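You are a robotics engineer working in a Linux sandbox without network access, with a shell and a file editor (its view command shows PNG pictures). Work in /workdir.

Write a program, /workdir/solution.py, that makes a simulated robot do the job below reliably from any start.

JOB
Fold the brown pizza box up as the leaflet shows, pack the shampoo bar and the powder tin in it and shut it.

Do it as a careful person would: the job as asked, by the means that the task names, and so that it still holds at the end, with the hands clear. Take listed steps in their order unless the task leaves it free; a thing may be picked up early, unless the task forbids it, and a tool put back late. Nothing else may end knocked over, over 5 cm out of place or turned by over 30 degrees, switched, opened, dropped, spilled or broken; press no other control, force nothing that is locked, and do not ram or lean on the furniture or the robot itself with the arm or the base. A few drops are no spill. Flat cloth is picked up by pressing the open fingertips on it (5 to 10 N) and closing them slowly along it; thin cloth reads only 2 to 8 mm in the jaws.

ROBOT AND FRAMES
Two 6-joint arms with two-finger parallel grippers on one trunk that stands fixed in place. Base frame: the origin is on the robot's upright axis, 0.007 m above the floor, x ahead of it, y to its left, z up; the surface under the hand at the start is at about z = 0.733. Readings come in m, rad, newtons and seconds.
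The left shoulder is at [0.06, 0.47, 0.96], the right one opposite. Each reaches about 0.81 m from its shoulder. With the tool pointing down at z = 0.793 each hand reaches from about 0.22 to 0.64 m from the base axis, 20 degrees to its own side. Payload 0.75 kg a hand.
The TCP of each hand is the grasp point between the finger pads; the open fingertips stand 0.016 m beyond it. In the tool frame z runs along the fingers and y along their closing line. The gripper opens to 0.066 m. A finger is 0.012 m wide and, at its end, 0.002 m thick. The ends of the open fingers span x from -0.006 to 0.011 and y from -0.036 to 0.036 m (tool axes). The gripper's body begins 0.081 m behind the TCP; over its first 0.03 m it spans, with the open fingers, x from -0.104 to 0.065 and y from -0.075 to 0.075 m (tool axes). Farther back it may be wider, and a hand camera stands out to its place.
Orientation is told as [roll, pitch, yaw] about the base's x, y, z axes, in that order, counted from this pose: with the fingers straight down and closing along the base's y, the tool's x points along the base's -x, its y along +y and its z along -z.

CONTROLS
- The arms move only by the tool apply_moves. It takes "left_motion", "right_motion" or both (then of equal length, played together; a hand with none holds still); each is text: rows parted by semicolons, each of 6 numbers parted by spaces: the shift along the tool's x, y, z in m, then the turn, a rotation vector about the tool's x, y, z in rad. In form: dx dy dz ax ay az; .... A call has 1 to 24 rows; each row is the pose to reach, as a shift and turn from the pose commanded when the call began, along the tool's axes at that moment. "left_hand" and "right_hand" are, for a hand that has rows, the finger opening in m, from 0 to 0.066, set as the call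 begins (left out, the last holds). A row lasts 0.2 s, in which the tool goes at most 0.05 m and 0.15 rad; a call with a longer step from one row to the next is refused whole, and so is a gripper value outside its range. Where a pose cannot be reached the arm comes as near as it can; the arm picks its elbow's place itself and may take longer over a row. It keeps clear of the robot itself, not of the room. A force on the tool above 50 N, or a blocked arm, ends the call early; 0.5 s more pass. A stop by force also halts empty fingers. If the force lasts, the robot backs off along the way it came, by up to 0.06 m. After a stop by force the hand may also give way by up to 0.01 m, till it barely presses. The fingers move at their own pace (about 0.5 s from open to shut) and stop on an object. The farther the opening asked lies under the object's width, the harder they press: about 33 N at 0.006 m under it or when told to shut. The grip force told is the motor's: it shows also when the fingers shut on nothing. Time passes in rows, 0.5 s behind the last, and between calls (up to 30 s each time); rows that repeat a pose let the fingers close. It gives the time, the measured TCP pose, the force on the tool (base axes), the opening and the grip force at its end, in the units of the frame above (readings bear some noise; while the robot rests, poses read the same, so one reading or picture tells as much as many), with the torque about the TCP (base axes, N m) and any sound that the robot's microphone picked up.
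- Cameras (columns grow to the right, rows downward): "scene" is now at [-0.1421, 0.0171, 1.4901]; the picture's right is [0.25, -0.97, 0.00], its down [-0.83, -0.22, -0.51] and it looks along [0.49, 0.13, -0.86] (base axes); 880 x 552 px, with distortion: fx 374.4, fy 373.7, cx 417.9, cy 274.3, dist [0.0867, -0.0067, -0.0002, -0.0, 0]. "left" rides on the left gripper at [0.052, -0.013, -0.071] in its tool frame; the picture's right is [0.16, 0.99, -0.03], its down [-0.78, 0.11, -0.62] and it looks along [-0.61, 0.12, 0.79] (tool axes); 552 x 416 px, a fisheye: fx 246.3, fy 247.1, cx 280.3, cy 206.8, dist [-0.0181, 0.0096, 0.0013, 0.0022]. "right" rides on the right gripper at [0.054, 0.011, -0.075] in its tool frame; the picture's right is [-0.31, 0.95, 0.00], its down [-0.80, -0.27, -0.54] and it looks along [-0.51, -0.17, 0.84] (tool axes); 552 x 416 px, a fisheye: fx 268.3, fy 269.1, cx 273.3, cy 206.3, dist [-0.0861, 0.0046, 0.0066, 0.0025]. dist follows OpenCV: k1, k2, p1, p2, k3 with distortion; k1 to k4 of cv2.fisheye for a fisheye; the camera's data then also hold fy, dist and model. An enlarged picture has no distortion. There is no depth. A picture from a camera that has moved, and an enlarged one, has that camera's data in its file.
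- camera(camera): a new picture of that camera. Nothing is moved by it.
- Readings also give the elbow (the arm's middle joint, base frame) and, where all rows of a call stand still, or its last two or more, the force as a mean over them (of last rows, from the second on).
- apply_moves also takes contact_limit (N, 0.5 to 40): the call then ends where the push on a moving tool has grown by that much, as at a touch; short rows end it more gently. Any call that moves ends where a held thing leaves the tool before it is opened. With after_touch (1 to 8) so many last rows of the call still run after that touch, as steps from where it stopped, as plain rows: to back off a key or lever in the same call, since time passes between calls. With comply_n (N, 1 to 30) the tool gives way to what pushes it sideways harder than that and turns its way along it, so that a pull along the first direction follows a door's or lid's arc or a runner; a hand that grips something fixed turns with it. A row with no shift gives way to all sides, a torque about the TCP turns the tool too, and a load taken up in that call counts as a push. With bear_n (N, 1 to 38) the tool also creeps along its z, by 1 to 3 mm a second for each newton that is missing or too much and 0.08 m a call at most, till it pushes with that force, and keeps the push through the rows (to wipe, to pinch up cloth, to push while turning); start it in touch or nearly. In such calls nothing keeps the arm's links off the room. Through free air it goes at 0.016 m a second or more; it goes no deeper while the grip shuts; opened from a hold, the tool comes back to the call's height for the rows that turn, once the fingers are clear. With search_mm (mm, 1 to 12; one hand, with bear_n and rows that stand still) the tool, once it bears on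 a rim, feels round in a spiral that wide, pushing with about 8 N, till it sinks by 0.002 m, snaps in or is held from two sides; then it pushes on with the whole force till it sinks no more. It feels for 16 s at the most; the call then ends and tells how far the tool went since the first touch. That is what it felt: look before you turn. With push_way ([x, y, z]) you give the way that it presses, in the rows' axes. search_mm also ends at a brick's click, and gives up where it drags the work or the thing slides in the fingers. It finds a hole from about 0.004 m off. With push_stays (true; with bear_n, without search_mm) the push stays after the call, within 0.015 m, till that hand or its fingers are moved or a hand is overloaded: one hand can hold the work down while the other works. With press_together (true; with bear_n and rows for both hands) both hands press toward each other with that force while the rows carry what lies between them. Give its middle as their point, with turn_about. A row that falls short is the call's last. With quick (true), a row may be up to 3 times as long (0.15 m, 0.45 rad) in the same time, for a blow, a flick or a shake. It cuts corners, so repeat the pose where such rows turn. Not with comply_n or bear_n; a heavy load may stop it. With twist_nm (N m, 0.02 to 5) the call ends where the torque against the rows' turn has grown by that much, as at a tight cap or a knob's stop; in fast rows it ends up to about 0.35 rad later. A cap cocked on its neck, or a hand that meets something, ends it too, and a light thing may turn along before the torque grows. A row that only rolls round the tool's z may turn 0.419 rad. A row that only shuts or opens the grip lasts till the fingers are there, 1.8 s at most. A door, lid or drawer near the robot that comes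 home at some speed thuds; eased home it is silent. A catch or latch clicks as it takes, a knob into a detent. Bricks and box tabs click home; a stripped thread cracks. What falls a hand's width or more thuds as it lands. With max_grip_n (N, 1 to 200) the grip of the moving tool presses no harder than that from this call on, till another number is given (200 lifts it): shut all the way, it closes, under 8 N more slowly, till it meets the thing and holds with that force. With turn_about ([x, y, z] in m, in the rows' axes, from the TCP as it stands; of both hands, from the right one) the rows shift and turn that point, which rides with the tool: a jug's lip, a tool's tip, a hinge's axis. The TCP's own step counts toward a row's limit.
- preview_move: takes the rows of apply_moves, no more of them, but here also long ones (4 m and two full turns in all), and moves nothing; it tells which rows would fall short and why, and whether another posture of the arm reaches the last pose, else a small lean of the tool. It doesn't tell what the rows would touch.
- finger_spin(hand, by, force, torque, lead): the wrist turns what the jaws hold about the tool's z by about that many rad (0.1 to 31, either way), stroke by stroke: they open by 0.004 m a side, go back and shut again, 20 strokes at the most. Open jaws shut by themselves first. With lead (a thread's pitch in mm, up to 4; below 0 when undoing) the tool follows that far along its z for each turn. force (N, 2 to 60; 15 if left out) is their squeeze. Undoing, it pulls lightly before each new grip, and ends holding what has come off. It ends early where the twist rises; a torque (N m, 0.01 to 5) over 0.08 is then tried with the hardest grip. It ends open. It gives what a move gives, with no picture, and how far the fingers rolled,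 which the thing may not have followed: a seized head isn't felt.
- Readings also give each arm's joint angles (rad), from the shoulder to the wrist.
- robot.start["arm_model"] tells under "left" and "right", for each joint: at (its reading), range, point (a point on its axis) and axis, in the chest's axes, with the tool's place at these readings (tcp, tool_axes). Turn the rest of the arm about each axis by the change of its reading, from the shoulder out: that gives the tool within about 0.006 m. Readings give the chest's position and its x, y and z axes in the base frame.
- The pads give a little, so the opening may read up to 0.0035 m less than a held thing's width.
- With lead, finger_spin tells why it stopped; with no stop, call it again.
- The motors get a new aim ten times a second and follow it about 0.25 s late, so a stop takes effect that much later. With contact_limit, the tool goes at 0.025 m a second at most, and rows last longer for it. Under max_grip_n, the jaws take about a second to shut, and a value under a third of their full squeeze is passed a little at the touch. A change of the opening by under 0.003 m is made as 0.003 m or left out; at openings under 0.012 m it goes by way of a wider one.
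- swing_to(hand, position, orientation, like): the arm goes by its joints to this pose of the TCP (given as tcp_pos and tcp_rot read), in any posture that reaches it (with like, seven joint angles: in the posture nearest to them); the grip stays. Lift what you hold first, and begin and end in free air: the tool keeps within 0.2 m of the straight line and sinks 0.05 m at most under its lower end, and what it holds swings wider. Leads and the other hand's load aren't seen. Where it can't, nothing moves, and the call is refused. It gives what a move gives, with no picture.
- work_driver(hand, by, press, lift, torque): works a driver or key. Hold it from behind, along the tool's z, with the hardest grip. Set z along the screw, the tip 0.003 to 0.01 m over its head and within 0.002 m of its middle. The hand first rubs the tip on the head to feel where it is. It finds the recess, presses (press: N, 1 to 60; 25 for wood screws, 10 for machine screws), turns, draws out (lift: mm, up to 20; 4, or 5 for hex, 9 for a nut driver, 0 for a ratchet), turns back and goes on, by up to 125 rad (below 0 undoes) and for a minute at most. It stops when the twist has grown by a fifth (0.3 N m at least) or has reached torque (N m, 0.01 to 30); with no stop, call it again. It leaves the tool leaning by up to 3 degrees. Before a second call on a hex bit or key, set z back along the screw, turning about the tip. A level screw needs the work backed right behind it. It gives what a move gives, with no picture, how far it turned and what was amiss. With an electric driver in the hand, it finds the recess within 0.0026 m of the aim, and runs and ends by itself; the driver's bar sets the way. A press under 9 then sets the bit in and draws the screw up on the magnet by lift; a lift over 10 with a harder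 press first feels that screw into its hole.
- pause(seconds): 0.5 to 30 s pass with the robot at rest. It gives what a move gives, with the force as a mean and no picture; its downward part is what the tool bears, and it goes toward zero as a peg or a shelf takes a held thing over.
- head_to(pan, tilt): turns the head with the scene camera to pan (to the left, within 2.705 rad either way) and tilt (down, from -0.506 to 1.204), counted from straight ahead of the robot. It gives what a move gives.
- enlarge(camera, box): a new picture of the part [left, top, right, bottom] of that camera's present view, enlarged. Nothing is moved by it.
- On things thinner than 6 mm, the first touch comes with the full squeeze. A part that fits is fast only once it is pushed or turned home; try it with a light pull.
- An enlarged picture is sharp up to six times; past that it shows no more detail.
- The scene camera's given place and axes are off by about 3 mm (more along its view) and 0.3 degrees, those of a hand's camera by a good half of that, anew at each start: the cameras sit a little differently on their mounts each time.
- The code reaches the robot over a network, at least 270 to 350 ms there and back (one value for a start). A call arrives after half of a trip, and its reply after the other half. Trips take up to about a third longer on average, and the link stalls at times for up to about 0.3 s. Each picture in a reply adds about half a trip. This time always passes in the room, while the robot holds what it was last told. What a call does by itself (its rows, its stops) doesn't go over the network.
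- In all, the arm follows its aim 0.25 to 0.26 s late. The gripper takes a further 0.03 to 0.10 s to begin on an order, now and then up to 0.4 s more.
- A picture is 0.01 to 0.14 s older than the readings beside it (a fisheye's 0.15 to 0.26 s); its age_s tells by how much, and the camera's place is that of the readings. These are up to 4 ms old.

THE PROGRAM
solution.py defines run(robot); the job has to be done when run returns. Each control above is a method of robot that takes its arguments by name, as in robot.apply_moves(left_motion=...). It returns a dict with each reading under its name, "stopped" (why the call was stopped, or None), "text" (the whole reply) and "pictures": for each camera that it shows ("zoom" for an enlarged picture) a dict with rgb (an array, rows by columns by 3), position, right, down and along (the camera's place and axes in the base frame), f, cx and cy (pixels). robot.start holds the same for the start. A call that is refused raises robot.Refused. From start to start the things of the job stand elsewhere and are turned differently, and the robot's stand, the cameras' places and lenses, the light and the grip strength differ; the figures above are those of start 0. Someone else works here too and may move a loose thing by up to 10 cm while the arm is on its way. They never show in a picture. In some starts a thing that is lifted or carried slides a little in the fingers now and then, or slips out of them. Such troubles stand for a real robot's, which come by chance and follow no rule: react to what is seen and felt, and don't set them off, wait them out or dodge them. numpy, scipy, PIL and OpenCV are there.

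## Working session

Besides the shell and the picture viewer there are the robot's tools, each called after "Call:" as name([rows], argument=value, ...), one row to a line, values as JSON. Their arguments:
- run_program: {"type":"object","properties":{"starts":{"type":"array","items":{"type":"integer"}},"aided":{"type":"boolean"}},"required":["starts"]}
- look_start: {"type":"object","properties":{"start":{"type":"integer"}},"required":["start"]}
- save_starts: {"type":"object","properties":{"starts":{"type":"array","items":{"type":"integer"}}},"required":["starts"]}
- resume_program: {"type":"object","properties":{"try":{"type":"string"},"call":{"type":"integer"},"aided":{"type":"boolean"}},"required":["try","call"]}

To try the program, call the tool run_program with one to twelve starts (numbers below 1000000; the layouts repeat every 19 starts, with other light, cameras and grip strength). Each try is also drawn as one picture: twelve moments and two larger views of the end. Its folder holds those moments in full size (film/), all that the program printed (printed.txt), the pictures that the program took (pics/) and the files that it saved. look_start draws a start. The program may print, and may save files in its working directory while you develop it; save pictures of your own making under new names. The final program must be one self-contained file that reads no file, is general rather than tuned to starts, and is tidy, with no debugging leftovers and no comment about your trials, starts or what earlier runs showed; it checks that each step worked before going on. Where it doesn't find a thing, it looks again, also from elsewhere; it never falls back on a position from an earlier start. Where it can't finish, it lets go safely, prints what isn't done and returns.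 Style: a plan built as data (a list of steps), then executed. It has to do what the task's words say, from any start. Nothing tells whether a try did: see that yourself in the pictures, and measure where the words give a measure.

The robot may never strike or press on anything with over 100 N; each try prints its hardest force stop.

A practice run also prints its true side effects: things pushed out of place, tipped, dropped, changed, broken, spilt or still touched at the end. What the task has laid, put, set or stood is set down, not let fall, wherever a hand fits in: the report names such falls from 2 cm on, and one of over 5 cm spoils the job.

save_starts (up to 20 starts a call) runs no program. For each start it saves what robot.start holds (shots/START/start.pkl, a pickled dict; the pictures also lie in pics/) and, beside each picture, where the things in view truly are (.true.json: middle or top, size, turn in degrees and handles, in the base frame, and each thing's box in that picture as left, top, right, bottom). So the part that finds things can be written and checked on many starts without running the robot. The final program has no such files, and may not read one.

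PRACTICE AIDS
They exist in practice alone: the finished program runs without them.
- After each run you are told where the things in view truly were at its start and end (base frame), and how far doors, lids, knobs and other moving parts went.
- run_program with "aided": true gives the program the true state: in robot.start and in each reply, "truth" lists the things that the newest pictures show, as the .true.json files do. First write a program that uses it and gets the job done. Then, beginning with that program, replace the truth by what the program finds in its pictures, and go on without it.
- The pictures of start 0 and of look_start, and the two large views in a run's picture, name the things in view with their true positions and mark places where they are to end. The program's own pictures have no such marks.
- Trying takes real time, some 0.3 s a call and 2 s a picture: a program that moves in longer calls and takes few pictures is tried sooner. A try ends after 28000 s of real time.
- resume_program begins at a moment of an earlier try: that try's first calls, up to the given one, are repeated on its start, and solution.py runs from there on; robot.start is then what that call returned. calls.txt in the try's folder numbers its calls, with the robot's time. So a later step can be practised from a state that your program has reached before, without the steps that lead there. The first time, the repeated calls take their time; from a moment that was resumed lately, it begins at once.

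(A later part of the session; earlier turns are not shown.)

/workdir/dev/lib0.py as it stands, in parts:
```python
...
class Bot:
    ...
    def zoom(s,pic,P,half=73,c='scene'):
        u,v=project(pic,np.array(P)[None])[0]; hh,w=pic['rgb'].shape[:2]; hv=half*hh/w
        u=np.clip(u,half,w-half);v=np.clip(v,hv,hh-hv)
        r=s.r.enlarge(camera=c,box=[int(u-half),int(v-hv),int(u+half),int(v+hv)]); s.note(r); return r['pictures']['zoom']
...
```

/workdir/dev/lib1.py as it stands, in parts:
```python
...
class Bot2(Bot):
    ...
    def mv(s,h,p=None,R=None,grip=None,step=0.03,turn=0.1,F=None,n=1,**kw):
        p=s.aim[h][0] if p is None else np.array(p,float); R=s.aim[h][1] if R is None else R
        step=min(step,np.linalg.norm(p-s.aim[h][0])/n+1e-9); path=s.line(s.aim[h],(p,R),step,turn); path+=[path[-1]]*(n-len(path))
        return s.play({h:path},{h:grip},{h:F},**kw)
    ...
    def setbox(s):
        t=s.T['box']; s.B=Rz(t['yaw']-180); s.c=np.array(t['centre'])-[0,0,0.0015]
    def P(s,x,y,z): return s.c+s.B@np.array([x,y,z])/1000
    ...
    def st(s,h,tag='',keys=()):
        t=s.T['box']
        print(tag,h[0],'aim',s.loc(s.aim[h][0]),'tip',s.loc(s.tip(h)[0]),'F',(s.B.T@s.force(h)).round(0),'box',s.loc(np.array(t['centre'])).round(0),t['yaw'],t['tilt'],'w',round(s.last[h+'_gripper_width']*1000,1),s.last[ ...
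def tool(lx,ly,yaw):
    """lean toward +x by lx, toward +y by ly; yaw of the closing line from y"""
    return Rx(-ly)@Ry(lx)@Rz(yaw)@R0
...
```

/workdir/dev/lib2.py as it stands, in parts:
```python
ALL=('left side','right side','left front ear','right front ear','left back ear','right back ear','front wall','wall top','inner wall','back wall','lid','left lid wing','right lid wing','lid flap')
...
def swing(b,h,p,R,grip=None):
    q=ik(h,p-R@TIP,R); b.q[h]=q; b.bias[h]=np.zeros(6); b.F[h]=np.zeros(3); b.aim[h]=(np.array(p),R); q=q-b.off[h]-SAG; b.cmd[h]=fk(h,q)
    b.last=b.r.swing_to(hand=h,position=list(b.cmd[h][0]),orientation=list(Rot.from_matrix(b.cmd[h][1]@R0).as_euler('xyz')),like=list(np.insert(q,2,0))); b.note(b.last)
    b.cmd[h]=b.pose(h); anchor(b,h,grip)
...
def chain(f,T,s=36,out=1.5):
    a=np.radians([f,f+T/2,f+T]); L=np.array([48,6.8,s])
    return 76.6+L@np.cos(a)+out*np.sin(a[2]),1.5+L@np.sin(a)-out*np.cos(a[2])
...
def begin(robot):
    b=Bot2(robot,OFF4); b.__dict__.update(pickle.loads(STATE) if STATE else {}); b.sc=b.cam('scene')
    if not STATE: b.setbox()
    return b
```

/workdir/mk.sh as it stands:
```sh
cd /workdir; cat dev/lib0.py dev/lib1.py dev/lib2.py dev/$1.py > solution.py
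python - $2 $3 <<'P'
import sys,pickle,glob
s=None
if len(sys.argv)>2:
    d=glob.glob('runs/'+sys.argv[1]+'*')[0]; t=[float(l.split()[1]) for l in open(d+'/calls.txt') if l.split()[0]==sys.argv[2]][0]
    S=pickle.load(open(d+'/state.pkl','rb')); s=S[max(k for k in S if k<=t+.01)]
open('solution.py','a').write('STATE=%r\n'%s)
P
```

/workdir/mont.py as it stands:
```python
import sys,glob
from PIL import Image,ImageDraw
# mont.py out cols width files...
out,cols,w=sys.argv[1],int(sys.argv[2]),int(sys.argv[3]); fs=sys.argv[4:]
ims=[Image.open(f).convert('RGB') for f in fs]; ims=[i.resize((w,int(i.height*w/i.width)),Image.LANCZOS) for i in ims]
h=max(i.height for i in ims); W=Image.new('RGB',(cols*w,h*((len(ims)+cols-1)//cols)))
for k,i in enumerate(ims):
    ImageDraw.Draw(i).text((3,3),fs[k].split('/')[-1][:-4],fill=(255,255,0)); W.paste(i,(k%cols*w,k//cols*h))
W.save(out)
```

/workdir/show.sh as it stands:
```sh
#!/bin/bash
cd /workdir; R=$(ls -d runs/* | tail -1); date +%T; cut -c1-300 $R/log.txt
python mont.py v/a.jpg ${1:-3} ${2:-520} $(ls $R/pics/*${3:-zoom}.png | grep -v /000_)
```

View /workdir/start0/pics/000_scene.png

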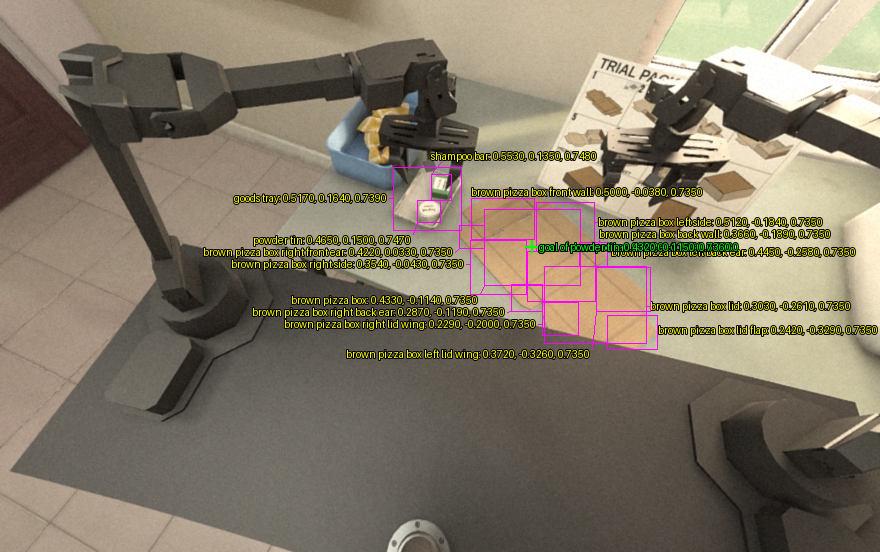

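```bash
cd /workdir && ls runs/018_start4/pics runs/019_start4/film; tail -8 runs/019_start4/calls.txt | cut -c1-200; cat runs/018_start4/log.txt | cut -c1-250; python mont.py v/a.jpg 2 700 $(ls runs/018_start4/pics/*zoom.png)
```

```text
runs/018_start4/pics:
221_scene.json
221_scene.png
239_zoom.json
239_zoom.png
242_zoom.json
242_zoom.png
245_zoom.json
245_zoom.png
247_zoom.json
247_zoom.png

runs/019_start4/film:
00_482s.png
01_482s.png
02_508s.png
03_508s.png
04_508s.png
05_508s.png
06_511s.png
07_511s.png
08_511s.png
09_511s.png
10_535s.png
11_535s.png
197 520.9 s apply_moves
198 522.5 s apply_moves
199 524.0 s apply_moves
200 527.3 s swing_to
201 529.2 s apply_moves
202 530.6 s apply_moves
203 533.0 s apply_moves
204 534.5 s apply_moves
anchor r 488.6 [ 1.3 -3.5  6.4]
hold r aim [-0.  -5.   4.7] tip [-0.6 -4.   4.5] F [ 3.  1. 15.] box [0. 0. 2.] -175.0 0 w 65.8 0.0 []
anchor l 496.3 [-1.3 -2.7 -1. ]
under l aim [-10.  153.4  12.4] tip [ -2.1 158.5  12.8] F [-5. 10.  8.] box [0. 0. 2.] -175.0 0 w 33.9 0.1 [75.2, 68.6, 64.9, 56.5, 1.5, 0.4, 6.0]
15 l aim [-10. 145.  43.] tip [ -5.8 149.1  37.4] F [ 0.  2. -7.] box [0. 0. 2.] -175.0 0 w 34.2 0.7 [75.2, 68.6, 64.9, 56.5, 12.2, 5.6, 10.9]
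(28, 22) l aim [-10.  133.8  63.4] tip [ -5.2 138.2  57.7] F [ 5. -5. -5.] box [0. 0. 2.] -175.0 0 w 34.5 0.9 [75.2, 68.6, 64.9, 56.5, 22.6, 8.8, 14.2]
(45, 22) l aim [-10.  115.   77.4] tip [ -3.2 120.5  74.2] F [-6.  9.  2.] box [0. 0. 2.] -175.0 0 w 34.3 1.0 [72.4, 64.4, 67.1, 60.1, 40.0, 8.5, 13.7]
(65, 22) l aim [-10.   90.4  89.5] tip [-2.5 96.4 86.2] F [-4.  9.  2.] box [0. 0. 2.] -175.0 0 w 34.3 0.5 [68.4, 61.3, 76.1, 72.8, 60.1, 8.0, 13.1]
(80, 22) l aim [-10.   70.   94.3] tip [-3.3 75.4 91.7] F [-5. 11.  2.] box [0. 0. 2.] -175.0 0 w 34.2 0.3 [68.4, 61.3, 83.9, 82.5, 76.7, 7.3, 12.5]
(90, 25) l aim [-10.   54.1  94.3] tip [-3.2 59.4 92.3] F [-4. 11.  2.] box [0. 0. 2.] -175.0 0 w 34.2 0.7 [68.4, 61.3, 89.8, 90.8, 88.4, 7.1, 12.4]
(90, 45) l aim [-10.   44.3  89.7] tip [-1.4 50.2 88.8] F [-5. 12.  4.] box [0. 0. 2.] -175.0 0 w 34.0 0.1 [68.4, 61.6, 105.9, 102.3, 96.0, 7.1, 12.4]
(90, 60) l aim [-10.   37.9  84.2] tip [-1.4 42.5 86. ] F [-6. 14.  5.] box [0. 0. 2.] -175.0 0 w 34.0 0.1 [67.7, 61.8, 118.5, 110.3, 99.3, 12.0, 16.1]
(90, 75) l aim [-10.   32.9  77.1] tip [-0.2 36.4 82.2] F [-6. 15.  8.] box [ 1. -2.  2.] -175.0 0 w 31.9 0.1 [65.5, 61.8, 122.4, 116.5, 101.1, 17.8, 19.1]
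(90, 90) l aim [-10.   30.9  68.8] tip [-0.2 32.5 79.2] F [-5. 14.  9.] box [ 1. -2.  2.] -175.0 0 w 31.9 0.0 [63.7, 61.8, 124.9, 123.1, 102.4, 25.1, 19.1]
(90, 105) l aim [-10.   30.9  60.3] tip [-0.3 28.7 76.6] F [-4.  7. 10.] box [ 1. -2.  2.] -175.0 0 w 32.4 0.1 [62.5, 62.4, 130.6, 130.6, 104.7, 29.7, 19.1]
```

View /workdir/v/a.jpg

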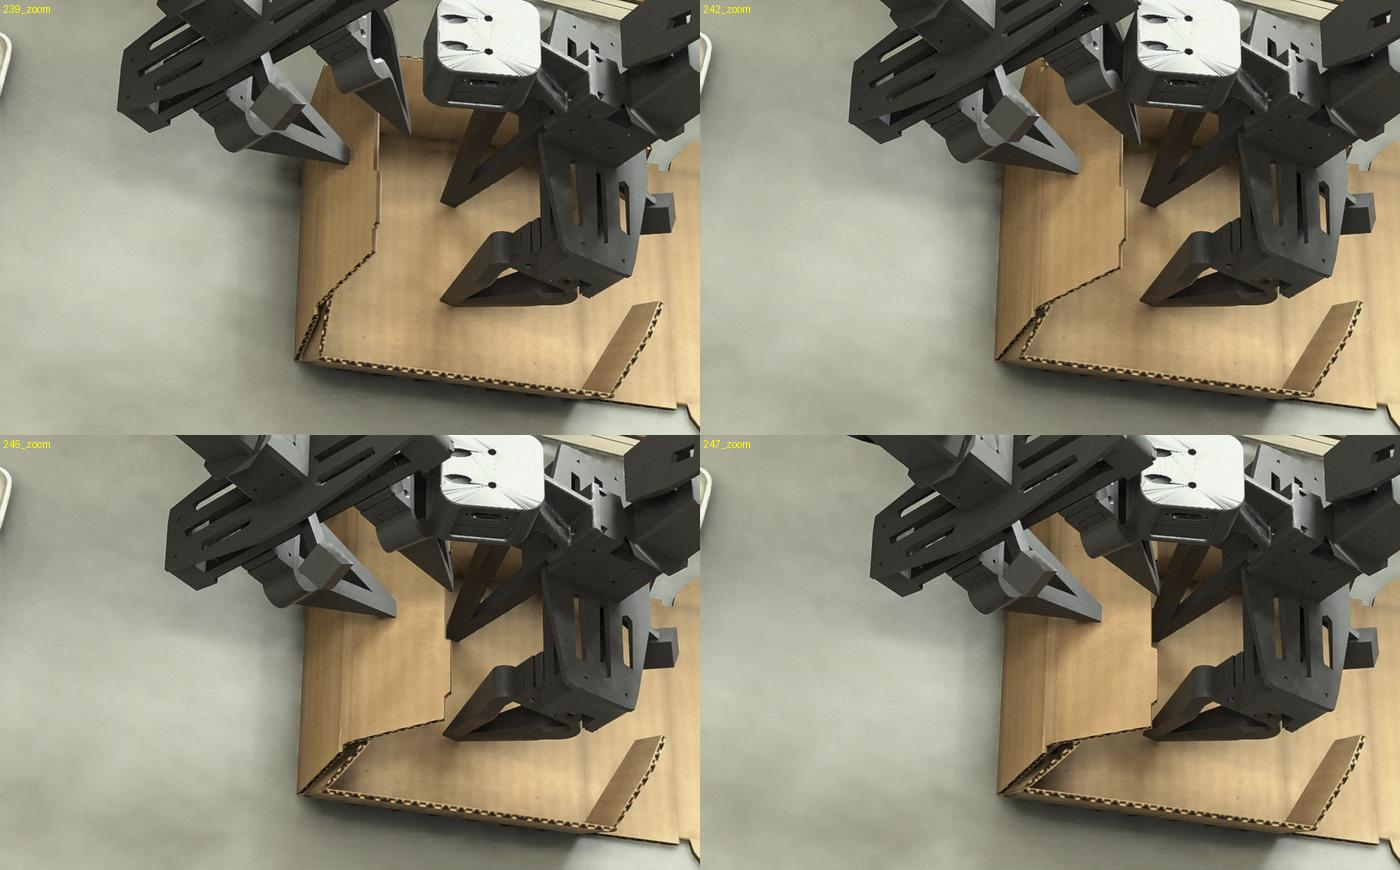

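```bash
cd /workdir && cat > dev/e14.py <<'E'
def run(robot):
    b=begin(robot); P=b.P; h='right'; l='left'; K=ALL[:4]+ALL[6:9]
    def low(y,z,lean=42): return P(-25,y,z),b.B@tool(-10,lean,0)
    swing(b,l,*low(165,90),grip=0.0)
    b.mv(l,*low(150,55))
    for f,T,s in((45,20,26),(65,22,25),(80,22,26),(90,25,27),(90,45,28),(90,60,29),(90,75,30),(90,90,30),(90,105,30),(90,118,30)):
        a=np.radians(f+T)
        b.mv(l,*low(*chain(f,T,s),50 if T<50 else 40),step=.008,F=b.B@[0,-np.sin(a),np.cos(a)]*(1.5 if T<30 else 3)); b.st(l,(f,T),K)
        if T in(25,60,90,118): b.zoom(b.sc,P(0,50,40),73)
E
./mk.sh e14 019 204 && python dev/dry.py
```

```text
dry ok
```

Call:
resume_program(try="019_start4", call=204, aided=true)

```text
start 4: the program ran to its end; ended at 556 s after 18 calls; force stops 0; side effects: trial box inner is still touched; trial box left side is still touched; picture: runs/020_start4/film.png
truly, at the start (base frame, m): brown pizza box middle [0.344, -0.149, 0.746], turned 175.0 degrees; shampoo bar middle [0.433, 0.139, 0.759], turned 73.0 degrees; brown pizza box inside top [0.344, -0.151, 0.748], turned 175.0 degrees; powder tin middle [0.422, 0.228, 0.759], turned 35.0 degrees; brown pizza box right side middle [0.239, -0.14, 0.746], turned to -0.0 degrees (shut 90.0, open 0.0); brown pizza box front wall middle [0.353, -0.049, 0.746], turned to -0.0 degrees (shut 90.0, open 0.0); brown pizza box inner wall middle [0.358, 0.005, 0.746], turned to 0.0 degrees (shut 90.0, open 0.0); brown pizza box back wall middle [0.335, -0.25, 0.746], turned to -0.0 degrees (shut 90.0, open 0.0); brown pizza box right front ear middle [0.248, -0.038, 0.746], turned to -0.0 degrees (shut 90.0, open 0.0); brown pizza box wall top middle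 [0.356, -0.022, 0.746], turned to -0.0 degrees (shut 90.0, open 0.0); brown pizza box left side middle [0.449, -0.159, 0.746], turned to -0.0 degrees (shut 90.0, open 0.0); brown pizza box right back ear middle [0.23, -0.24, 0.746], turned to 0.0 degrees (shut 90.0, open 0.0); brown pizza box left front ear middle [0.458, -0.057, 0.746], turned to -0.0 degrees (shut 90.0, open 0.0); brown pizza box left back ear middle [0.44, -0.259, 0.746], turned to 0.0 degrees (shut 90.0, open 0.0); goods tray middle [0.444, 0.186, 0.751], turned 0.0 degrees; brown pizza box lid middle [0.326, -0.345, 0.746], turned to 0.0 degrees (shut 90.0, open 0.0)
truly, at the end (base frame, m): brown pizza box middle [0.413, -0.174, 0.746], turned -173.0 degrees; shampoo bar middle [0.433, 0.139, 0.759], turned 73.0 degrees; brown pizza box inside top [0.413, -0.176, 0.748], turned -173.0 degrees; powder tin middle [0.422, 0.228, 0.759], turned 35.0 degrees; brown pizza box inner wall middle [0.408, -0.129, 0.794], turned to 18.2 degrees (shut 90.0, open 0.0); brown pizza box wall top middle [0.404, -0.102, 0.795], turned to 76.6 degrees (shut 90.0, open 0.0); brown pizza box left side middle [0.494, -0.164, 0.771], turned to 89.6 degrees (shut 90.0, open 0.0); brown pizza box left back ear middle [0.48, -0.251, 0.771], turned to 65.5 degrees (shut 90.0, open 0.0); brown pizza box front wall middle [0.404, -0.099, 0.771], turned to 90.6 degrees (shut 90.0, open 0.0); brown pizza box right front ear middle [0.347, -0.129, 0.77], turned to 134.0 degrees (shut 90.0, open 0.0); brown pizza box left front ear middle [0.456, -0.095, 0.771], turned to 90.1 degrees (shut 90.0, open 0.0); brown pizza box right side middle [0.333, -0.184, 0.771], turned to 90.6 degrees (shut 90.0, open 0.0); brown pizza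 box back wall middle [0.425, -0.274, 0.746], turned to 0.0 degrees (shut 90.0, open 0.0); brown pizza box right back ear middle [0.367, -0.264, 0.77], turned to 67.5 degrees (shut 90.0, open 0.0); brown pizza box left lid wing middle [0.532, -0.361, 0.746], turned to 0.2 degrees (shut 90.0, open 0.0); brown pizza box lid middle [0.437, -0.369, 0.746], turned to -0.0 degrees (shut 90.0, open 0.0)
truly, parts that move: brown pizza box right side turns from 90 (shut) to 0 (open) degrees: -0 at the start, -0 to 90.6 on the way, 90.6 at the end; brown pizza box front wall turns from 90 (shut) to 0 (open) degrees: -0 at the start, -0 to 91.3 on the way, 90.6 at the end; brown pizza box inner wall turns from 90 (shut) to 0 (open) degrees: 0 at the start, 0 to 19.7 on the way, 18.2 at the end; brown pizza box back wall turns from 90 (shut) to 0 (open) degrees: -0 at the start, -0.2 to -0 on the way, 0 at the end; brown pizza box right front ear turns from 90 (shut) to 0 (open) degrees: -0 at the start, -0 to 134 on the way, 134 at the end; brown pizza box wall top turns from 90 (shut) to 0 (open) degrees: -0 at the start, -0 to 76.6 on the way, 76.6 at the end; brown pizza box left side turns from 90 (shut) to 0 (open) degrees: -0 at the start, -0 to 89.6 on the way, 89.6 at the end; brown pizza box right back ear turns from 90 (shut) to 0 (open) degrees: 0 at the start, 0 to 67.6 on the way, 67.5 at the end
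```

```bash
cd /workdir && ./show.sh 2 600
```

```text
09:16:52
anchor l 538.4 [-0.5  1.5  6.6]
(45, 20) l aim [-25.  126.8  63.9] tip [-27.9 125.5  66. ] F [-2.  6.  4.] box [1. 1. 2.] -175.0 0 w 0.0 18.6 [89.4, 61.0, 86.9, 67.8, 52.8, 1.4, 7.3]
(65, 22) l aim [-25.  101.3  76.5] tip [-28.6 100.4  76.3] F [-2.  7.  3.] box [1. 1. 2.] -175.0 0 w 0.0 18.1 [89.4, 60.9, 88.4, 79.9, 72.1, 1.5, 7.3]
(80, 22) l aim [-25.   80.9  81.3] tip [-28.3  80.5  80. ] F [-3.  8.  3.] box [1. 1. 2.] -175.0 0 w 0.0 18.2 [89.5, 60.9, 89.3, 87.5, 86.1, 2.7, 7.8]
(90, 25) l aim [-25.   65.1  81.2] tip [-24.4  66.8  80.2] F [-3.  9.  3.] box [ 1. -0.  2.] -174.0 0 w 0.0 17.9 [89.5, 60.9, 90.1, 95.0, 90.6, 9.1, 13.8]
(90, 45) l aim [-25.   55.3  76.6] tip [-25.4  56.4  75.9] F [-3. 10.  7.] box [ 1. -1.  2.] -173.0 0 w 0.0 17.7 [89.5, 61.1, 90.2, 101.0, 90.7, 21.3, 19.6]
(90, 60) l aim [-25.   48.8  71.2] tip [-25.4  50.3  71.3] F [-4. 12.  5.] box [-0. -2.  2.] -173.0 0 w 0.0 18.2 [89.4, 62.7, 90.2, 107.2, 90.6, 33.8, 19.7]
(90, 75) l aim [-25.   43.9  64.1] tip [-25.4  45.7  65.2] F [-6. 15.  7.] box [-0. -2.  2.] -173.0 0 w 0.0 18.2 [89.4, 67.9, 90.2, 116.0, 90.7, 48.1, 19.7]
(90, 90) l aim [-25.   41.8  55.8] tip [-24.7  41.9  59.7] F [-7. 13. 11.] box [ 1. -2.  2.] -173.0 0 w 0.0 17.8 [89.3, 74.9, 96.4, 124.3, 90.9, 59.1, 19.6]
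(90, 105) l aim [-25.   41.8  47.3] tip [-24.1  39.8  56.7] F [-6. 11. 13.] box [ 1. -2.  2.] -173.0 0 w 0.0 17.6 [89.3, 79.3, 106.6, 129.8, 91.3, 64.9, 18.8]
(90, 118) l aim [-25.   43.6  40.2] tip [-23.8  39.3  51.2] F [-1. -3.  9.] box [ 1. -2.  2.] -173.0 0 w 0.0 18.1 [89.6, 89.9, 90.2, 133.7, 90.6, 76.0, 18.2]
```

View /workdir/v/a.jpg

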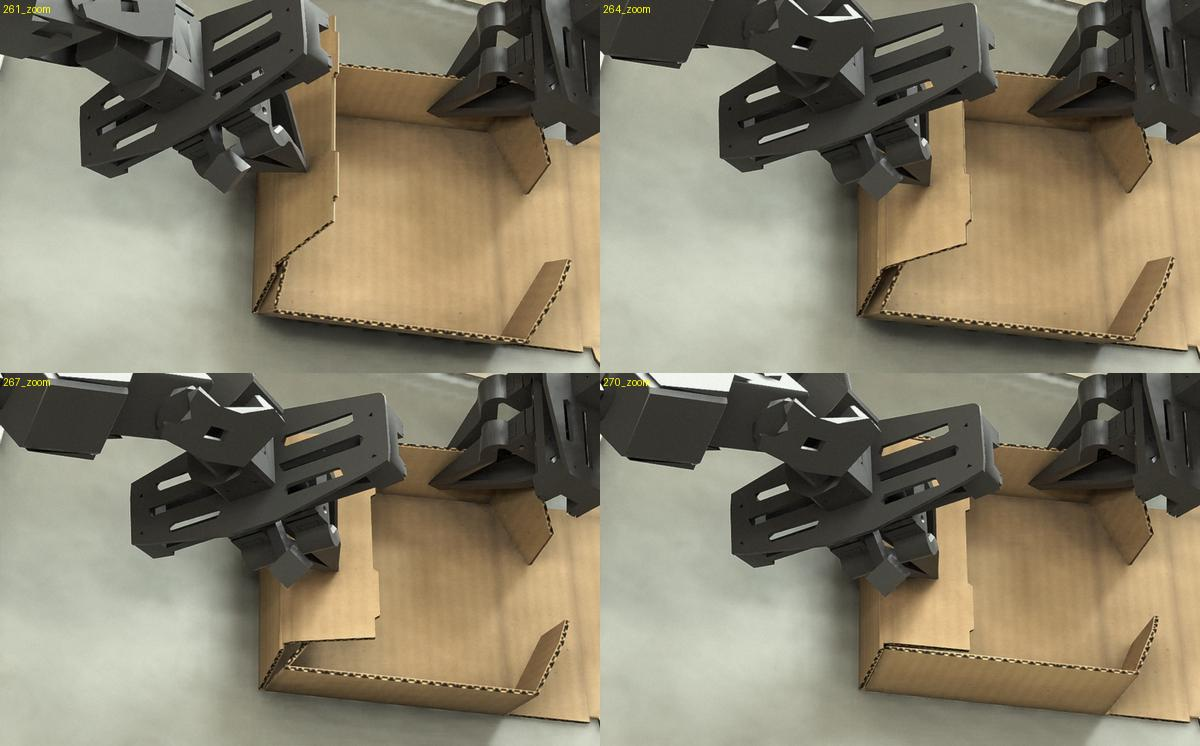

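```bash
cd /workdir && tail -3 runs/020_start4/calls.txt && cat > dev/e15.py <<'E'
def run(robot):
    b=begin(robot); P=b.P; h='right'; l='left'; K=ALL[:4]+ALL[6:9]; b.setbox()
    def low(y,z,lean=42): return P(-25,y,z),b.B@tool(-10,lean,0)
    b.mv(l,*low(42,51,40),F=(0,0,-3),n=3); b.st(l,'ease',K)
    at=lambda sx,x,z:(P(sx*(81.5+x),-35,z),b.B@tool(0,-25,-90))
    b.mv(h,grip=.05,F=(0,0,0),n=4); b.st(h,'open',K); b.mv(h,*at(1,5,75))
    b.mv(h,*at(-1,5,75)); b.mv(h,*at(-1,5,14)); b.mv(h,*at(-1,0,14),grip=0,max_grip_n=20,n=7); b.mv(h,F=(0,0,-8),max_grip_n=200,grip=0,n=3); b.st(h,'gripped',K)
    for z in (54,57,60):
        b.mv(l,*low(42,z,40),F=(0,0,-2),n=3); b.st(l,z,K)
    for f,T,s in((90,90,30),(90,105,30),(90,118,30),(90,130,30)):
        a=np.radians(f+T)
        b.mv(l,*low(*chain(f,T,s),32),step=.008,F=b.B@[0,-np.sin(a),np.cos(a)]*3); b.st(l,(f,T),K)
        if T in(105,130): b.zoom(b.sc,P(0,50,40),73)
    b.mv(h,grip=.05,F=(0,0,0),n=4); b.st(h,'open',K); b.mv(h,*at(-1,5,75)); b.st(h,'up',K)
E
./mk.sh e15 020 221 && python dev/dry.py
```

```text
220 553.9 s apply_moves
221 555.0 s apply_moves
222 555.4 s enlarge
dry ok
```

Call:
resume_program(try="020_start4", call=221, aided=true)

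```text
start 4: the program ran to its end; ended at 581 s after 19 calls; force stops 0; side effects: trial box inner is still touched; picture: runs/021_start4/film.png
truly, at the start (base frame, m): brown pizza box middle [0.344, -0.149, 0.746], turned 175.0 degrees; shampoo bar middle [0.433, 0.139, 0.759], turned 73.0 degrees; brown pizza box inside top [0.344, -0.151, 0.748], turned 175.0 degrees; powder tin middle [0.422, 0.228, 0.759], turned 35.0 degrees; brown pizza box right side middle [0.239, -0.14, 0.746], turned to -0.0 degrees (shut 90.0, open 0.0); brown pizza box front wall middle [0.353, -0.049, 0.746], turned to -0.0 degrees (shut 90.0, open 0.0); brown pizza box inner wall middle [0.358, 0.005, 0.746], turned to 0.0 degrees (shut 90.0, open 0.0); brown pizza box back wall middle [0.335, -0.25, 0.746], turned to -0.0 degrees (shut 90.0, open 0.0); brown pizza box right front ear middle [0.248, -0.038, 0.746], turned to -0.0 degrees (shut 90.0, open 0.0); brown pizza box wall top middle [0.356, -0.022, 0.746], turned to -0.0 degrees (shut 90.0, open 0.0); brown pizza box left side middle [0.449, -0.159, 0.746], turned to -0.0 degrees (shut 90.0, open 0.0); brown pizza box right back ear middle [0.23, -0.24, 0.746], turned to 0.0 degrees (shut 90.0, open 0.0); brown pizza box left front ear middle [0.458, -0.057, 0.746], turned to -0.0 degrees (shut 90.0, open 0.0); brown pizza box left back ear middle [0.44, -0.259, 0.746], turned to 0.0 degrees (shut 90.0, open 0.0); goods tray middle [0.444, 0.186, 0.751], turned 0.0 degrees; brown pizza box lid middle [0.326, -0.345, 0.746], turned to 0.0 degrees (shut 90.0, open 0.0)
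truly, at the end (base frame, m): brown pizza box middle [0.414, -0.174, 0.746], turned -172.0 degrees; shampoo bar middle [0.433, 0.139, 0.759], turned 73.0 degrees; brown pizza box inside top [0.414, -0.176, 0.748], turned -172.0 degrees; powder tin middle [0.422, 0.228, 0.759], turned 35.0 degrees; brown pizza box inner wall middle [0.407, -0.123, 0.781], turned to 26.9 degrees (shut 90.0, open 0.0); brown pizza box wall top middle [0.404, -0.1, 0.794], turned to 97.4 degrees (shut 90.0, open 0.0); brown pizza box front wall middle [0.404, -0.097, 0.771], turned to 87.8 degrees (shut 90.0, open 0.0); brown pizza box right front ear middle [0.352, -0.108, 0.77], turned to 89.5 degrees (shut 90.0, open 0.0); brown pizza box right side middle [0.333, -0.185, 0.771], turned to 90.1 degrees (shut 90.0, open 0.0); brown pizza box left front ear middle [0.456, -0.094, 0.77], turned to 89.5 degrees (shut 90.0, open 0.0); brown pizza box right back ear middle [0.369, -0.264, 0.77], turned to 67.5 degrees (shut 90.0, open 0.0); brown pizza box left side middle [0.495, -0.163, 0.771], turned to 90.1 degrees (shut 90.0, open 0.0); brown pizza box back wall middle [0.427, -0.274, 0.746], turned to 0.0 degrees (shut 90.0, open 0.0); brown pizza box left back ear middle [0.481, -0.25, 0.77], turned to 65.5 degrees (shut 90.0, open 0.0); brown pizza box right lid wing middle [0.346, -0.384, 0.747], turned to 0.4 degrees (shut 90.0, open 0.0); brown pizza box lid middle [0.44, -0.369, 0.746], turned to -0.0 degrees (shut 90.0, open 0.0)
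truly, parts that move: brown pizza box right side turns from 90 (shut) to 0 (open) degrees: -0 at the start, -0 to 90.5 on the way, 90.1 at the end; brown pizza box front wall turns from 90 (shut) to 0 (open) degrees: -0 at the start, -0 to 91.3 on the way, 87.8 at the end; brown pizza box inner wall turns from 90 (shut) to 0 (open) degrees: 0 at the start, 0 to 26.9 on the way, 26.9 at the end; brown pizza box back wall turns from 90 (shut) to 0 (open) degrees: -0 at the start, -0 to -0 on the way, 0 at the end; brown pizza box right front ear turns from 90 (shut) to 0 (open) degrees: -0 at the start, -0 to 133.9 on the way, 89.5 at the end; brown pizza box wall top turns from 90 (shut) to 0 (open) degrees: -0 at the start, -0 to 97.4 on the way, 97.4 at the end; brown pizza box left side turns from 90 (shut) to 0 (open) degrees: -0 at the start, -0 to 90.1 on the way, 90.1 at the end; brown pizza box right back ear turns from 90 (shut) to 0 (open) degrees: 0 at the start, 0 to 67.5 on the way, 67.5 at the end
```

```bash
cd /workdir && ./show.sh 2 600
```

```text
09:19:20
ease l aim [-25.  42.  51.] tip [-23.   43.2  52.3] F [1. 3. 1.] box [0. 0. 2.] -173.0 0 w 0.0 18.5 [89.6, 88.3, 89.6, 128.4, 89.7, 77.1, 16.3]
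open r aim [ 79.5 -35.7  14. ] tip [ 80.4 -34.5  13.2] F [ 1.  0. -4.] box [0. 0. 2.] -173.0 0 w 49.8 0.0 [88.6, 88.3, 89.8, 128.0, 89.9, 77.0, 16.1]
gripped r aim [-81.5 -35.   14. ] tip [-80.2 -35.2  15.3] F [ 1. -0. 13.] box [ 1. -0.  2.] -172.0 0 w 2.1 22.4 [88.6, 89.9, 89.8, 89.6, 89.9, 77.2, 15.6]
54 l aim [-25.  42.  54.] tip [-23.4  42.6  52.9] F [ 1.  1. -1.] box [ 1. -0.  2.] -172.0 0 w 0.0 17.8 [88.6, 89.9, 90.0, 89.7, 90.1, 77.1, 14.9]
57 l aim [-25.  42.  57.] tip [-23.5  42.4  55. ] F [ 0. -1. -2.] box [ 1. -0.  2.] -172.0 0 w 0.0 18.1 [88.5, 89.7, 89.9, 89.9, 90.4, 73.3, 14.1]
60 l aim [-25.  42.  60.] tip [-23.9  42.5  56.9] F [ 2. -2. -1.] box [ 1. -0.  2.] -172.0 0 w 0.0 18.3 [88.4, 89.4, 89.8, 89.8, 90.3, 70.9, 13.5]
(90, 90) l aim [-25.   41.8  55.8] tip [-23.6  42.7  54.4] F [-3. 12.  5.] box [ 1. -0.  2.] -172.0 0 w 0.0 17.7 [88.1, 89.4, 89.4, 89.5, 88.1, 77.1, 13.8]
(90, 105) l aim [-25.   41.8  47.3] tip [-23.6  43.2  44.5] F [-0. -3.  5.] box [ 1. -0.  2.] -172.0 0 w 0.0 18.1 [89.2, 89.4, 89.6, 89.5, 87.7, 91.8, 15.7]
(90, 118) l aim [-25.   43.6  40.2] tip [-23.7  44.2  39.1] F [ 1. -6.  6.] box [ 1. -0.  2.] -172.0 0 w 0.0 18.0 [89.9, 89.9, 89.5, 89.5, 88.1, 96.8, 20.9]
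(90, 130) l aim [-25.   46.5  34.2] tip [-23.8  44.5  38. ] F [ 1. -8.  5.] box [ 1. -0.  2.] -172.0 0 w 0.0 18.1 [90.0, 90.0, 89.5, 89.5, 88.0, 97.0, 22.9]
open r aim [-81.5 -35.   14. ] tip [-77.8 -35.1  16.7] F [-1.  1. -5.] box [ 1. -0.  2.] -172.0 0 w 49.9 0.1 [90.1, 90.1, 89.5, 89.5, 87.9, 97.3, 26.6]
up r aim [-86.5 -35.   75. ] tip [-83.5 -36.3  78.3] F [ 2. -0. -4.] box [ 1. -0.  2.] -172.0 0 w 49.9 0.1 [90.1, 90.1, 89.5, 89.5, 87.8, 97.4, 26.9]
```

```bash
cd /workdir && tail -1 runs/021_start4/calls.txt && cat > dev/e16.py <<'E'
def run(robot):
    b=begin(robot); P=b.P; h='right'; l='left'; K=ALL[:4]+ALL[6:9]; b.setbox()
    b.mv(l,P(-45,44,36),b.B@tool(-22,32,0),step=.005); b.st(l,'aside',K)
    at=lambda y,z,l=0:(P(45,y,z),b.B@tool(8,l,0))
    swing(b,h,*at(10,80,-10),grip=.04); b.mv(h,*at(65,68)); b.st(h,'over',K)
    b.mv(h,*at(65,30),step=.008); b.st(h,'down',K)
    b.mv(h,*at(69,22),grip=.028,n=4); b.st(h,'in',K)
    b.mv(l,b.aim[l][0]+[0,0,.04],F=(0,0,0),step=.01);b.mv(l,b.aim[l][0]+[-.03,.12,.04]); b.st(l,'off',K)
    b.zoom(b.sc,P(0,50,40),73)
    b.mv(h,*at(72,16),grip=.02,n=4); b.st(h,'in',K)
    b.mv(h,*at(73,14),grip=.0,max_grip_n=15,n=6); b.st(h,'shut',K)
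    b.mv(h,*at(73,14),grip=.0,max_grip_n=200,n=4); b.st(h,'shut',K)
    b.mv(h,*at(71,14),grip=.02,n=4); b.st(h,'open',K)
    b.zoom(b.sc,P(0,50,40),73)
E
./mk.sh e16 021 240 && python dev/dry.py
```

```text
240 580.9 s apply_moves
dry ok
```

Call:
resume_program(try="021_start4", call=240, aided=true)

```text
start 4: the program ran to its end; ended at 605 s after 15 calls; force stops 0; side effects: none; picture: runs/022_start4/film.png
truly, at the start (base frame, m): brown pizza box middle [0.344, -0.149, 0.746], turned 175.0 degrees; shampoo bar middle [0.433, 0.139, 0.759], turned 73.0 degrees; brown pizza box inside top [0.344, -0.151, 0.748], turned 175.0 degrees; powder tin middle [0.422, 0.228, 0.759], turned 35.0 degrees; brown pizza box right side middle [0.239, -0.14, 0.746], turned to -0.0 degrees (shut 90.0, open 0.0); brown pizza box front wall middle [0.353, -0.049, 0.746], turned to -0.0 degrees (shut 90.0, open 0.0); brown pizza box inner wall middle [0.358, 0.005, 0.746], turned to 0.0 degrees (shut 90.0, open 0.0); brown pizza box back wall middle [0.335, -0.25, 0.746], turned to -0.0 degrees (shut 90.0, open 0.0); brown pizza box right front ear middle [0.248, -0.038, 0.746], turned to -0.0 degrees (shut 90.0, open 0.0); brown pizza box wall top middle [0.356, -0.022, 0.746], turned to -0.0 degrees (shut 90.0, open 0.0); brown pizza box left side middle [0.449, -0.159, 0.746], turned to -0.0 degrees (shut 90.0, open 0.0); brown pizza box right back ear middle [0.23, -0.24, 0.746], turned to 0.0 degrees (shut 90.0, open 0.0); brown pizza box left front ear middle [0.458, -0.057, 0.746], turned to -0.0 degrees (shut 90.0, open 0.0); brown pizza box left back ear middle [0.44, -0.259, 0.746], turned to 0.0 degrees (shut 90.0, open 0.0); goods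 tray middle [0.444, 0.186, 0.751], turned 0.0 degrees; brown pizza box lid middle [0.326, -0.345, 0.746], turned to 0.0 degrees (shut 90.0, open 0.0)
truly, at the end (base frame, m): brown pizza box middle [0.398, -0.119, 0.746], turned -169.0 degrees; shampoo bar middle [0.433, 0.139, 0.759], turned 73.0 degrees; brown pizza box inside top [0.398, -0.12, 0.748], turned -169.0 degrees; powder tin middle [0.422, 0.228, 0.759], turned 35.0 degrees; brown pizza box left side middle [0.484, -0.101, 0.77], turned to 74.7 degrees (shut 90.0, open 0.0); brown pizza box left front ear middle [0.441, -0.028, 0.777], turned to 75.8 degrees (shut 90.0, open 0.0); brown pizza box inner wall middle [0.38, -0.03, 0.81], turned to 16.6 degrees (shut 90.0, open 0.0); brown pizza box left back ear middle [0.478, -0.189, 0.776], turned to 65.2 degrees (shut 90.0, open 0.0); brown pizza box front wall middle [0.38, -0.029, 0.765], turned to 51.7 degrees (shut 90.0, open 0.0); brown pizza box wall top middle [0.377, -0.015, 0.787], turned to 56.9 degrees (shut 90.0, open 0.0); brown pizza box right front ear middle [0.32, -0.052, 0.779], turned to 75.4 degrees (shut 90.0, open 0.0); brown pizza box back wall middle [0.418, -0.217, 0.746], turned to -0.0 degrees (shut 90.0, open 0.0); brown pizza box right side middle [0.31, -0.136, 0.769], turned to 69.3 degrees (shut 90.0, open 0.0); brown pizza box right back ear middle [0.349, -0.214, 0.778], turned to 67.4 degrees (shut 90.0, open 0.0); brown pizza box left lid wing middle [0.531, -0.295, 0.746], turned to 0.2 degrees (shut 90.0, open 0.0); brown pizza box lid middle [0.437, -0.311, 0.746], turned to 0.0 degrees (shut 90.0, open 0.0)
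truly, parts that move: brown pizza box right side turns from 90 (shut) to 0 (open) degrees: -0 at the start, -0 to 90.5 on the way, 69.3 at the end; brown pizza box front wall turns from 90 (shut) to 0 (open) degrees: -0 at the start, -0 to 90.6 on the way, 51.7 at the end; brown pizza box inner wall turns from 90 (shut) to 0 (open) degrees: 0 at the start, 0 to 37.4 on the way, 16.6 at the end; brown pizza box back wall turns from 90 (shut) to 0 (open) degrees: -0 at the start, -0 to -0 on the way, -0 at the end; brown pizza box right front ear turns from 90 (shut) to 0 (open) degrees: -0 at the start, -0 to 133.9 on the way, 75.4 at the end; brown pizza box wall top turns from 90 (shut) to 0 (open) degrees: -0 at the start, -0 to 97.5 on the way, 56.9 at the end; brown pizza box left side turns from 90 (shut) to 0 (open) degrees: -0 at the start, -0 to 90.1 on the way, 74.7 at the end; brown pizza box right back ear turns from 90 (shut) to 0 (open) degrees: 0 at the start, 0 to 67.5 on the way, 67.4 at the end
```

```bash
cd /workdir && ./show.sh 2 600
```

```text
09:21:39
aside l aim [-45.  44.  36.] tip [-38.9  50.3  29.8] F [  4. -11.  -2.] box [-12.  28.   2.] -171.0 0 w 0.0 18.5 [89.7, 89.7, 89.4, 89.4, 87.1, 95.0, 21.7]
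anchor r 587.1 [ 0.4  3.2 -1.8]
over r aim [45. 65. 68.] tip [41.  66.9 68.3] F [-8. -5.  0.] box [-12.  28.   2.] -171.0 0 w 39.9 0.1 [89.7, 89.7, 89.4, 89.4, 87.1, 95.1, 21.8]
down r aim [45. 65. 30.] tip [46.3 70.5 42.9] F [-1. -0. 13.] box [-10.  32.   2.] -171.0 0 w 39.4 0.1 [90.1, 90.0, 89.8, 89.9, 87.8, 97.5, 28.4]
in r aim [45. 69. 22.] tip [47.8 70.7 27.2] F [-3. -3.  5.] box [-9. 44.  2.] -170.0 0 w 28.3 0.0 [90.0, 90.0, 89.5, 89.5, 88.4, 97.0, 33.3]
off l aim [-58. 167. 116.] tip [-59.3 164.1 119.4] F [ 1. -8. -2.] box [-9. 44.  2.] -170.0 0 w 0.0 18.3 [90.0, 90.0, 89.5, 89.5, 88.5, 97.0, 34.0]
in r aim [45. 72. 16.] tip [47.9 71.7 20.1] F [-7. -5.  5.] box [-9. 45.  2.] -170.0 0 w 20.1 0.1 [90.0, 90.0, 89.5, 89.5, 88.1, 97.1, 37.4]
shut r aim [45. 73. 14.] tip [47.2 74.2 14.8] F [-3. -3.  2.] box [-8. 57.  2.] -169.0 0 w 0.0 0.0 [74.7, 69.3, 75.8, 75.4, 51.7, 56.9, 16.6]
shut r aim [45. 73. 14.] tip [47.2 74.2 14.8] F [-3. -3.  2.] box [-8. 57.  2.] -169.0 0 w 0.0 0.0 [74.7, 69.3, 75.8, 75.4, 51.7, 56.9, 16.6]
open r aim [45. 71. 14.] tip [43.3 69.7  9.4] F [10.  7. -4.] box [-8. 57.  2.] -169.0 0 w 19.9 0.0 [74.7, 69.3, 75.8, 75.4, 51.7, 56.9, 16.6]
```

View /workdir/v/a.jpg

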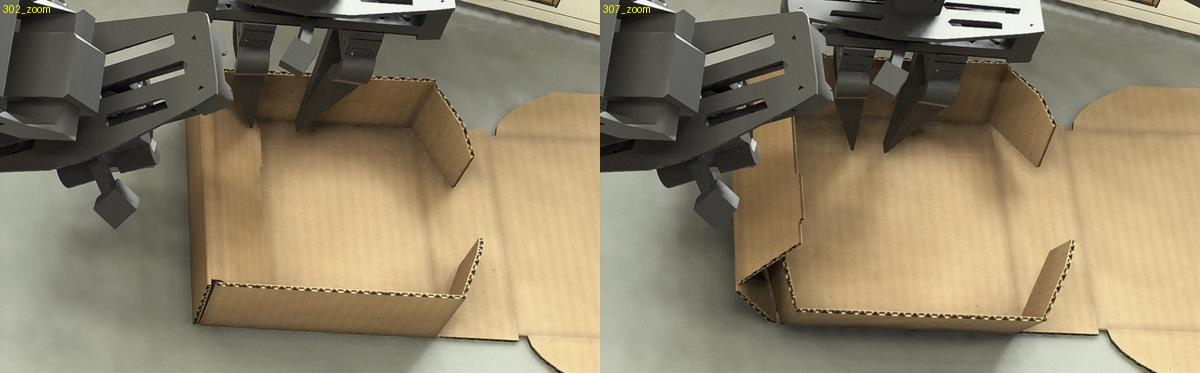

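```bash
cd /workdir && sed -i "/'aside'/d; s/P(45,y,z),b.B@tool(8,l,0)/P(48,y,z),b.B@tool(12,l,0)/" dev/e16.py && ./mk.sh e16 021 240 && python dev/dry.py
```

```text
call 4 right {'hand': np.float64(0.0)} [0.69 0.95 0.8  0.15 1.53 0.57]
call 5 right {'hand': np.float64(0.0)} [0.69 0.96 0.83 0.15 1.51 0.56]
call 6 right {'hand': np.float64(0.0)} [0.7  1.01 0.83 0.15 1.45 0.56]
call 7 left {'hand': np.float64(0.0)} [1.08 0.98 0.95 0.01 0.62 1.24]
dry ok
```

Call:
resume_program(try="021_start4", call=240, aided=true)

```text
start 4: the program ran to its end; ended at 603 s after 14 calls; force stops 0; side effects: none; picture: runs/023_start4/film.png
truly, at the start (base frame, m): brown pizza box middle [0.344, -0.149, 0.746], turned 175.0 degrees; shampoo bar middle [0.433, 0.139, 0.759], turned 73.0 degrees; brown pizza box inside top [0.344, -0.151, 0.748], turned 175.0 degrees; powder tin middle [0.422, 0.228, 0.759], turned 35.0 degrees; brown pizza box right side middle [0.239, -0.14, 0.746], turned to -0.0 degrees (shut 90.0, open 0.0); brown pizza box front wall middle [0.353, -0.049, 0.746], turned to -0.0 degrees (shut 90.0, open 0.0); brown pizza box inner wall middle [0.358, 0.005, 0.746], turned to 0.0 degrees (shut 90.0, open 0.0); brown pizza box back wall middle [0.335, -0.25, 0.746], turned to -0.0 degrees (shut 90.0, open 0.0); brown pizza box right front ear middle [0.248, -0.038, 0.746], turned to -0.0 degrees (shut 90.0, open 0.0); brown pizza box wall top middle [0.356, -0.022, 0.746], turned to -0.0 degrees (shut 90.0, open 0.0); brown pizza box left side middle [0.449, -0.159, 0.746], turned to -0.0 degrees (shut 90.0, open 0.0); brown pizza box right back ear middle [0.23, -0.24, 0.746], turned to 0.0 degrees (shut 90.0, open 0.0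); brown pizza box left front ear middle [0.458, -0.057, 0.746], turned to -0.0 degrees (shut 90.0, open 0.0); brown pizza box left back ear middle [0.44, -0.259, 0.746], turned to 0.0 degrees (shut 90.0, open 0.0); goods tray middle [0.444, 0.186, 0.751], turned 0.0 degrees; brown pizza box lid middle [0.326, -0.345, 0.746], turned to 0.0 degrees (shut 90.0, open 0.0)
truly, at the end (base frame, m): brown pizza box middle [0.404, -0.117, 0.746], turned -172.0 degrees; shampoo bar middle [0.433, 0.139, 0.759], turned 73.0 degrees; brown pizza box inside top [0.404, -0.119, 0.748], turned -172.0 degrees; powder tin middle [0.422, 0.228, 0.759], turned 35.0 degrees; brown pizza box left side middle [0.49, -0.105, 0.77], turned to 74.7 degrees (shut 90.0, open 0.0); brown pizza box left front ear middle [0.452, -0.029, 0.777], turned to 75.8 degrees (shut 90.0, open 0.0); brown pizza box inner wall middle [0.391, -0.027, 0.81], turned to 14.7 degrees (shut 90.0, open 0.0); brown pizza box wall top middle [0.389, -0.013, 0.787], turned to 57.2 degrees (shut 90.0, open 0.0); brown pizza box front wall middle [0.39, -0.027, 0.765], turned to 51.7 degrees (shut 90.0, open 0.0); brown pizza box left back ear middle [0.479, -0.192, 0.776], turned to 65.3 degrees (shut 90.0, open 0.0); brown pizza box right front ear middle [0.329, -0.047, 0.779], turned to 75.4 degrees (shut 90.0, open 0.0); brown pizza box back wall middle [0.418, -0.217, 0.746], turned to -0.0 degrees (shut 90.0, open 0.0); brown pizza box right side middle [0.314, -0.13, 0.769], turned to 69.3 degrees (shut 90.0, open 0.0); brown pizza box right back ear middle [0.349, -0.21, 0.778], turned to 67.4 degrees (shut 90.0, open 0.0); brown pizza box left lid wing middle [0.526, -0.301, 0.746], turned to 0.2 degrees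 (shut 90.0, open 0.0); brown pizza box lid middle [0.431, -0.312, 0.746], turned to 0.0 degrees (shut 90.0, open 0.0)
truly, parts that move: brown pizza box right side turns from 90 (shut) to 0 (open) degrees: -0 at the start, -0 to 90.1 on the way, 69.3 at the end; brown pizza box front wall turns from 90 (shut) to 0 (open) degrees: -0 at the start, -0 to 87.8 on the way, 51.7 at the end; brown pizza box inner wall turns from 90 (shut) to 0 (open) degrees: 0 at the start, 0 to 31.7 on the way, 14.7 at the end; brown pizza box back wall turns from 90 (shut) to 0 (open) degrees: -0 at the start, -0 to -0 on the way, -0 at the end; brown pizza box right front ear turns from 90 (shut) to 0 (open) degrees: -0 at the start, -0 to 89.6 on the way, 75.4 at the end; brown pizza box wall top turns from 90 (shut) to 0 (open) degrees: -0 at the start, -0 to 97.5 on the way, 57.2 at the end; brown pizza box left side turns from 90 (shut) to 0 (open) degrees: -0 at the start, -0 to 90.2 on the way, 74.7 at the end; brown pizza box right back ear turns from 90 (shut) to 0 (open) degrees: 0 at the start, 0 to 67.5 on the way, 67.4 at the end
```

```bash
cd /workdir && ./show.sh 2 600
```

```text
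09:22:58
anchor r 585.5 [-2.   3.8 -0.8]
over r aim [48. 65. 68.] tip [64.8 40.4 70.1] F [ -9. -13.   3.] box [12. 33.  2.] -177.0 0 w 39.9 0.1 [89.9, 89.9, 89.5, 89.5, 87.5, 96.3, 24.5]
down r aim [48. 65. 30.] tip [62.3 45.5 30.9] F [ 3. -3.  3.] box [ 2. 31.  2.] -175.0 0 w 39.9 0.0 [90.0, 90.0, 89.5, 89.5, 87.8, 96.9, 29.8]
in r aim [48. 69. 22.] tip [61.9 56.4 26.2] F [-8. -9.  6.] box [ 2. 38.  2.] -175.0 0 w 27.8 0.0 [90.0, 90.0, 89.5, 89.6, 87.8, 96.9, 31.7]
off l aim [-38.2 170.1 114.2] tip [-37.9 168.5 116.1] F [ 2. -8. -1.] box [-4. 50.  2.] -172.0 0 w 0.0 17.6 [90.0, 90.0, 89.5, 89.5, 87.8, 96.8, 31.1]
in r aim [48. 72. 16.] tip [53.3 69.6 21.7] F [-11.  -8.   7.] box [-4. 52.  2.] -172.0 0 w 19.6 0.1 [89.9, 90.0, 89.5, 89.5, 87.8, 96.7, 30.7]
shut r aim [48. 73. 14.] tip [50.8 72.  13.4] F [-11.  -8.   2.] box [-2. 58.  2.] -172.0 0 w 0.0 0.7 [74.7, 69.3, 89.5, 75.4, 51.7, 57.2, 14.7]
shut r aim [48. 73. 14.] tip [50.7 72.  13.6] F [-11.  -8.   2.] box [-2. 58.  2.] -172.0 0 w 0.0 0.3 [74.7, 69.3, 89.5, 75.4, 51.7, 57.2, 14.7]
open r aim [48. 71. 14.] tip [48.9 70.8 10.8] F [12.  8. -2.] box [-2. 58.  2.] -172.0 0 w 19.9 0.1 [74.7, 69.3, 89.5, 75.4, 51.7, 57.2, 14.7]
```

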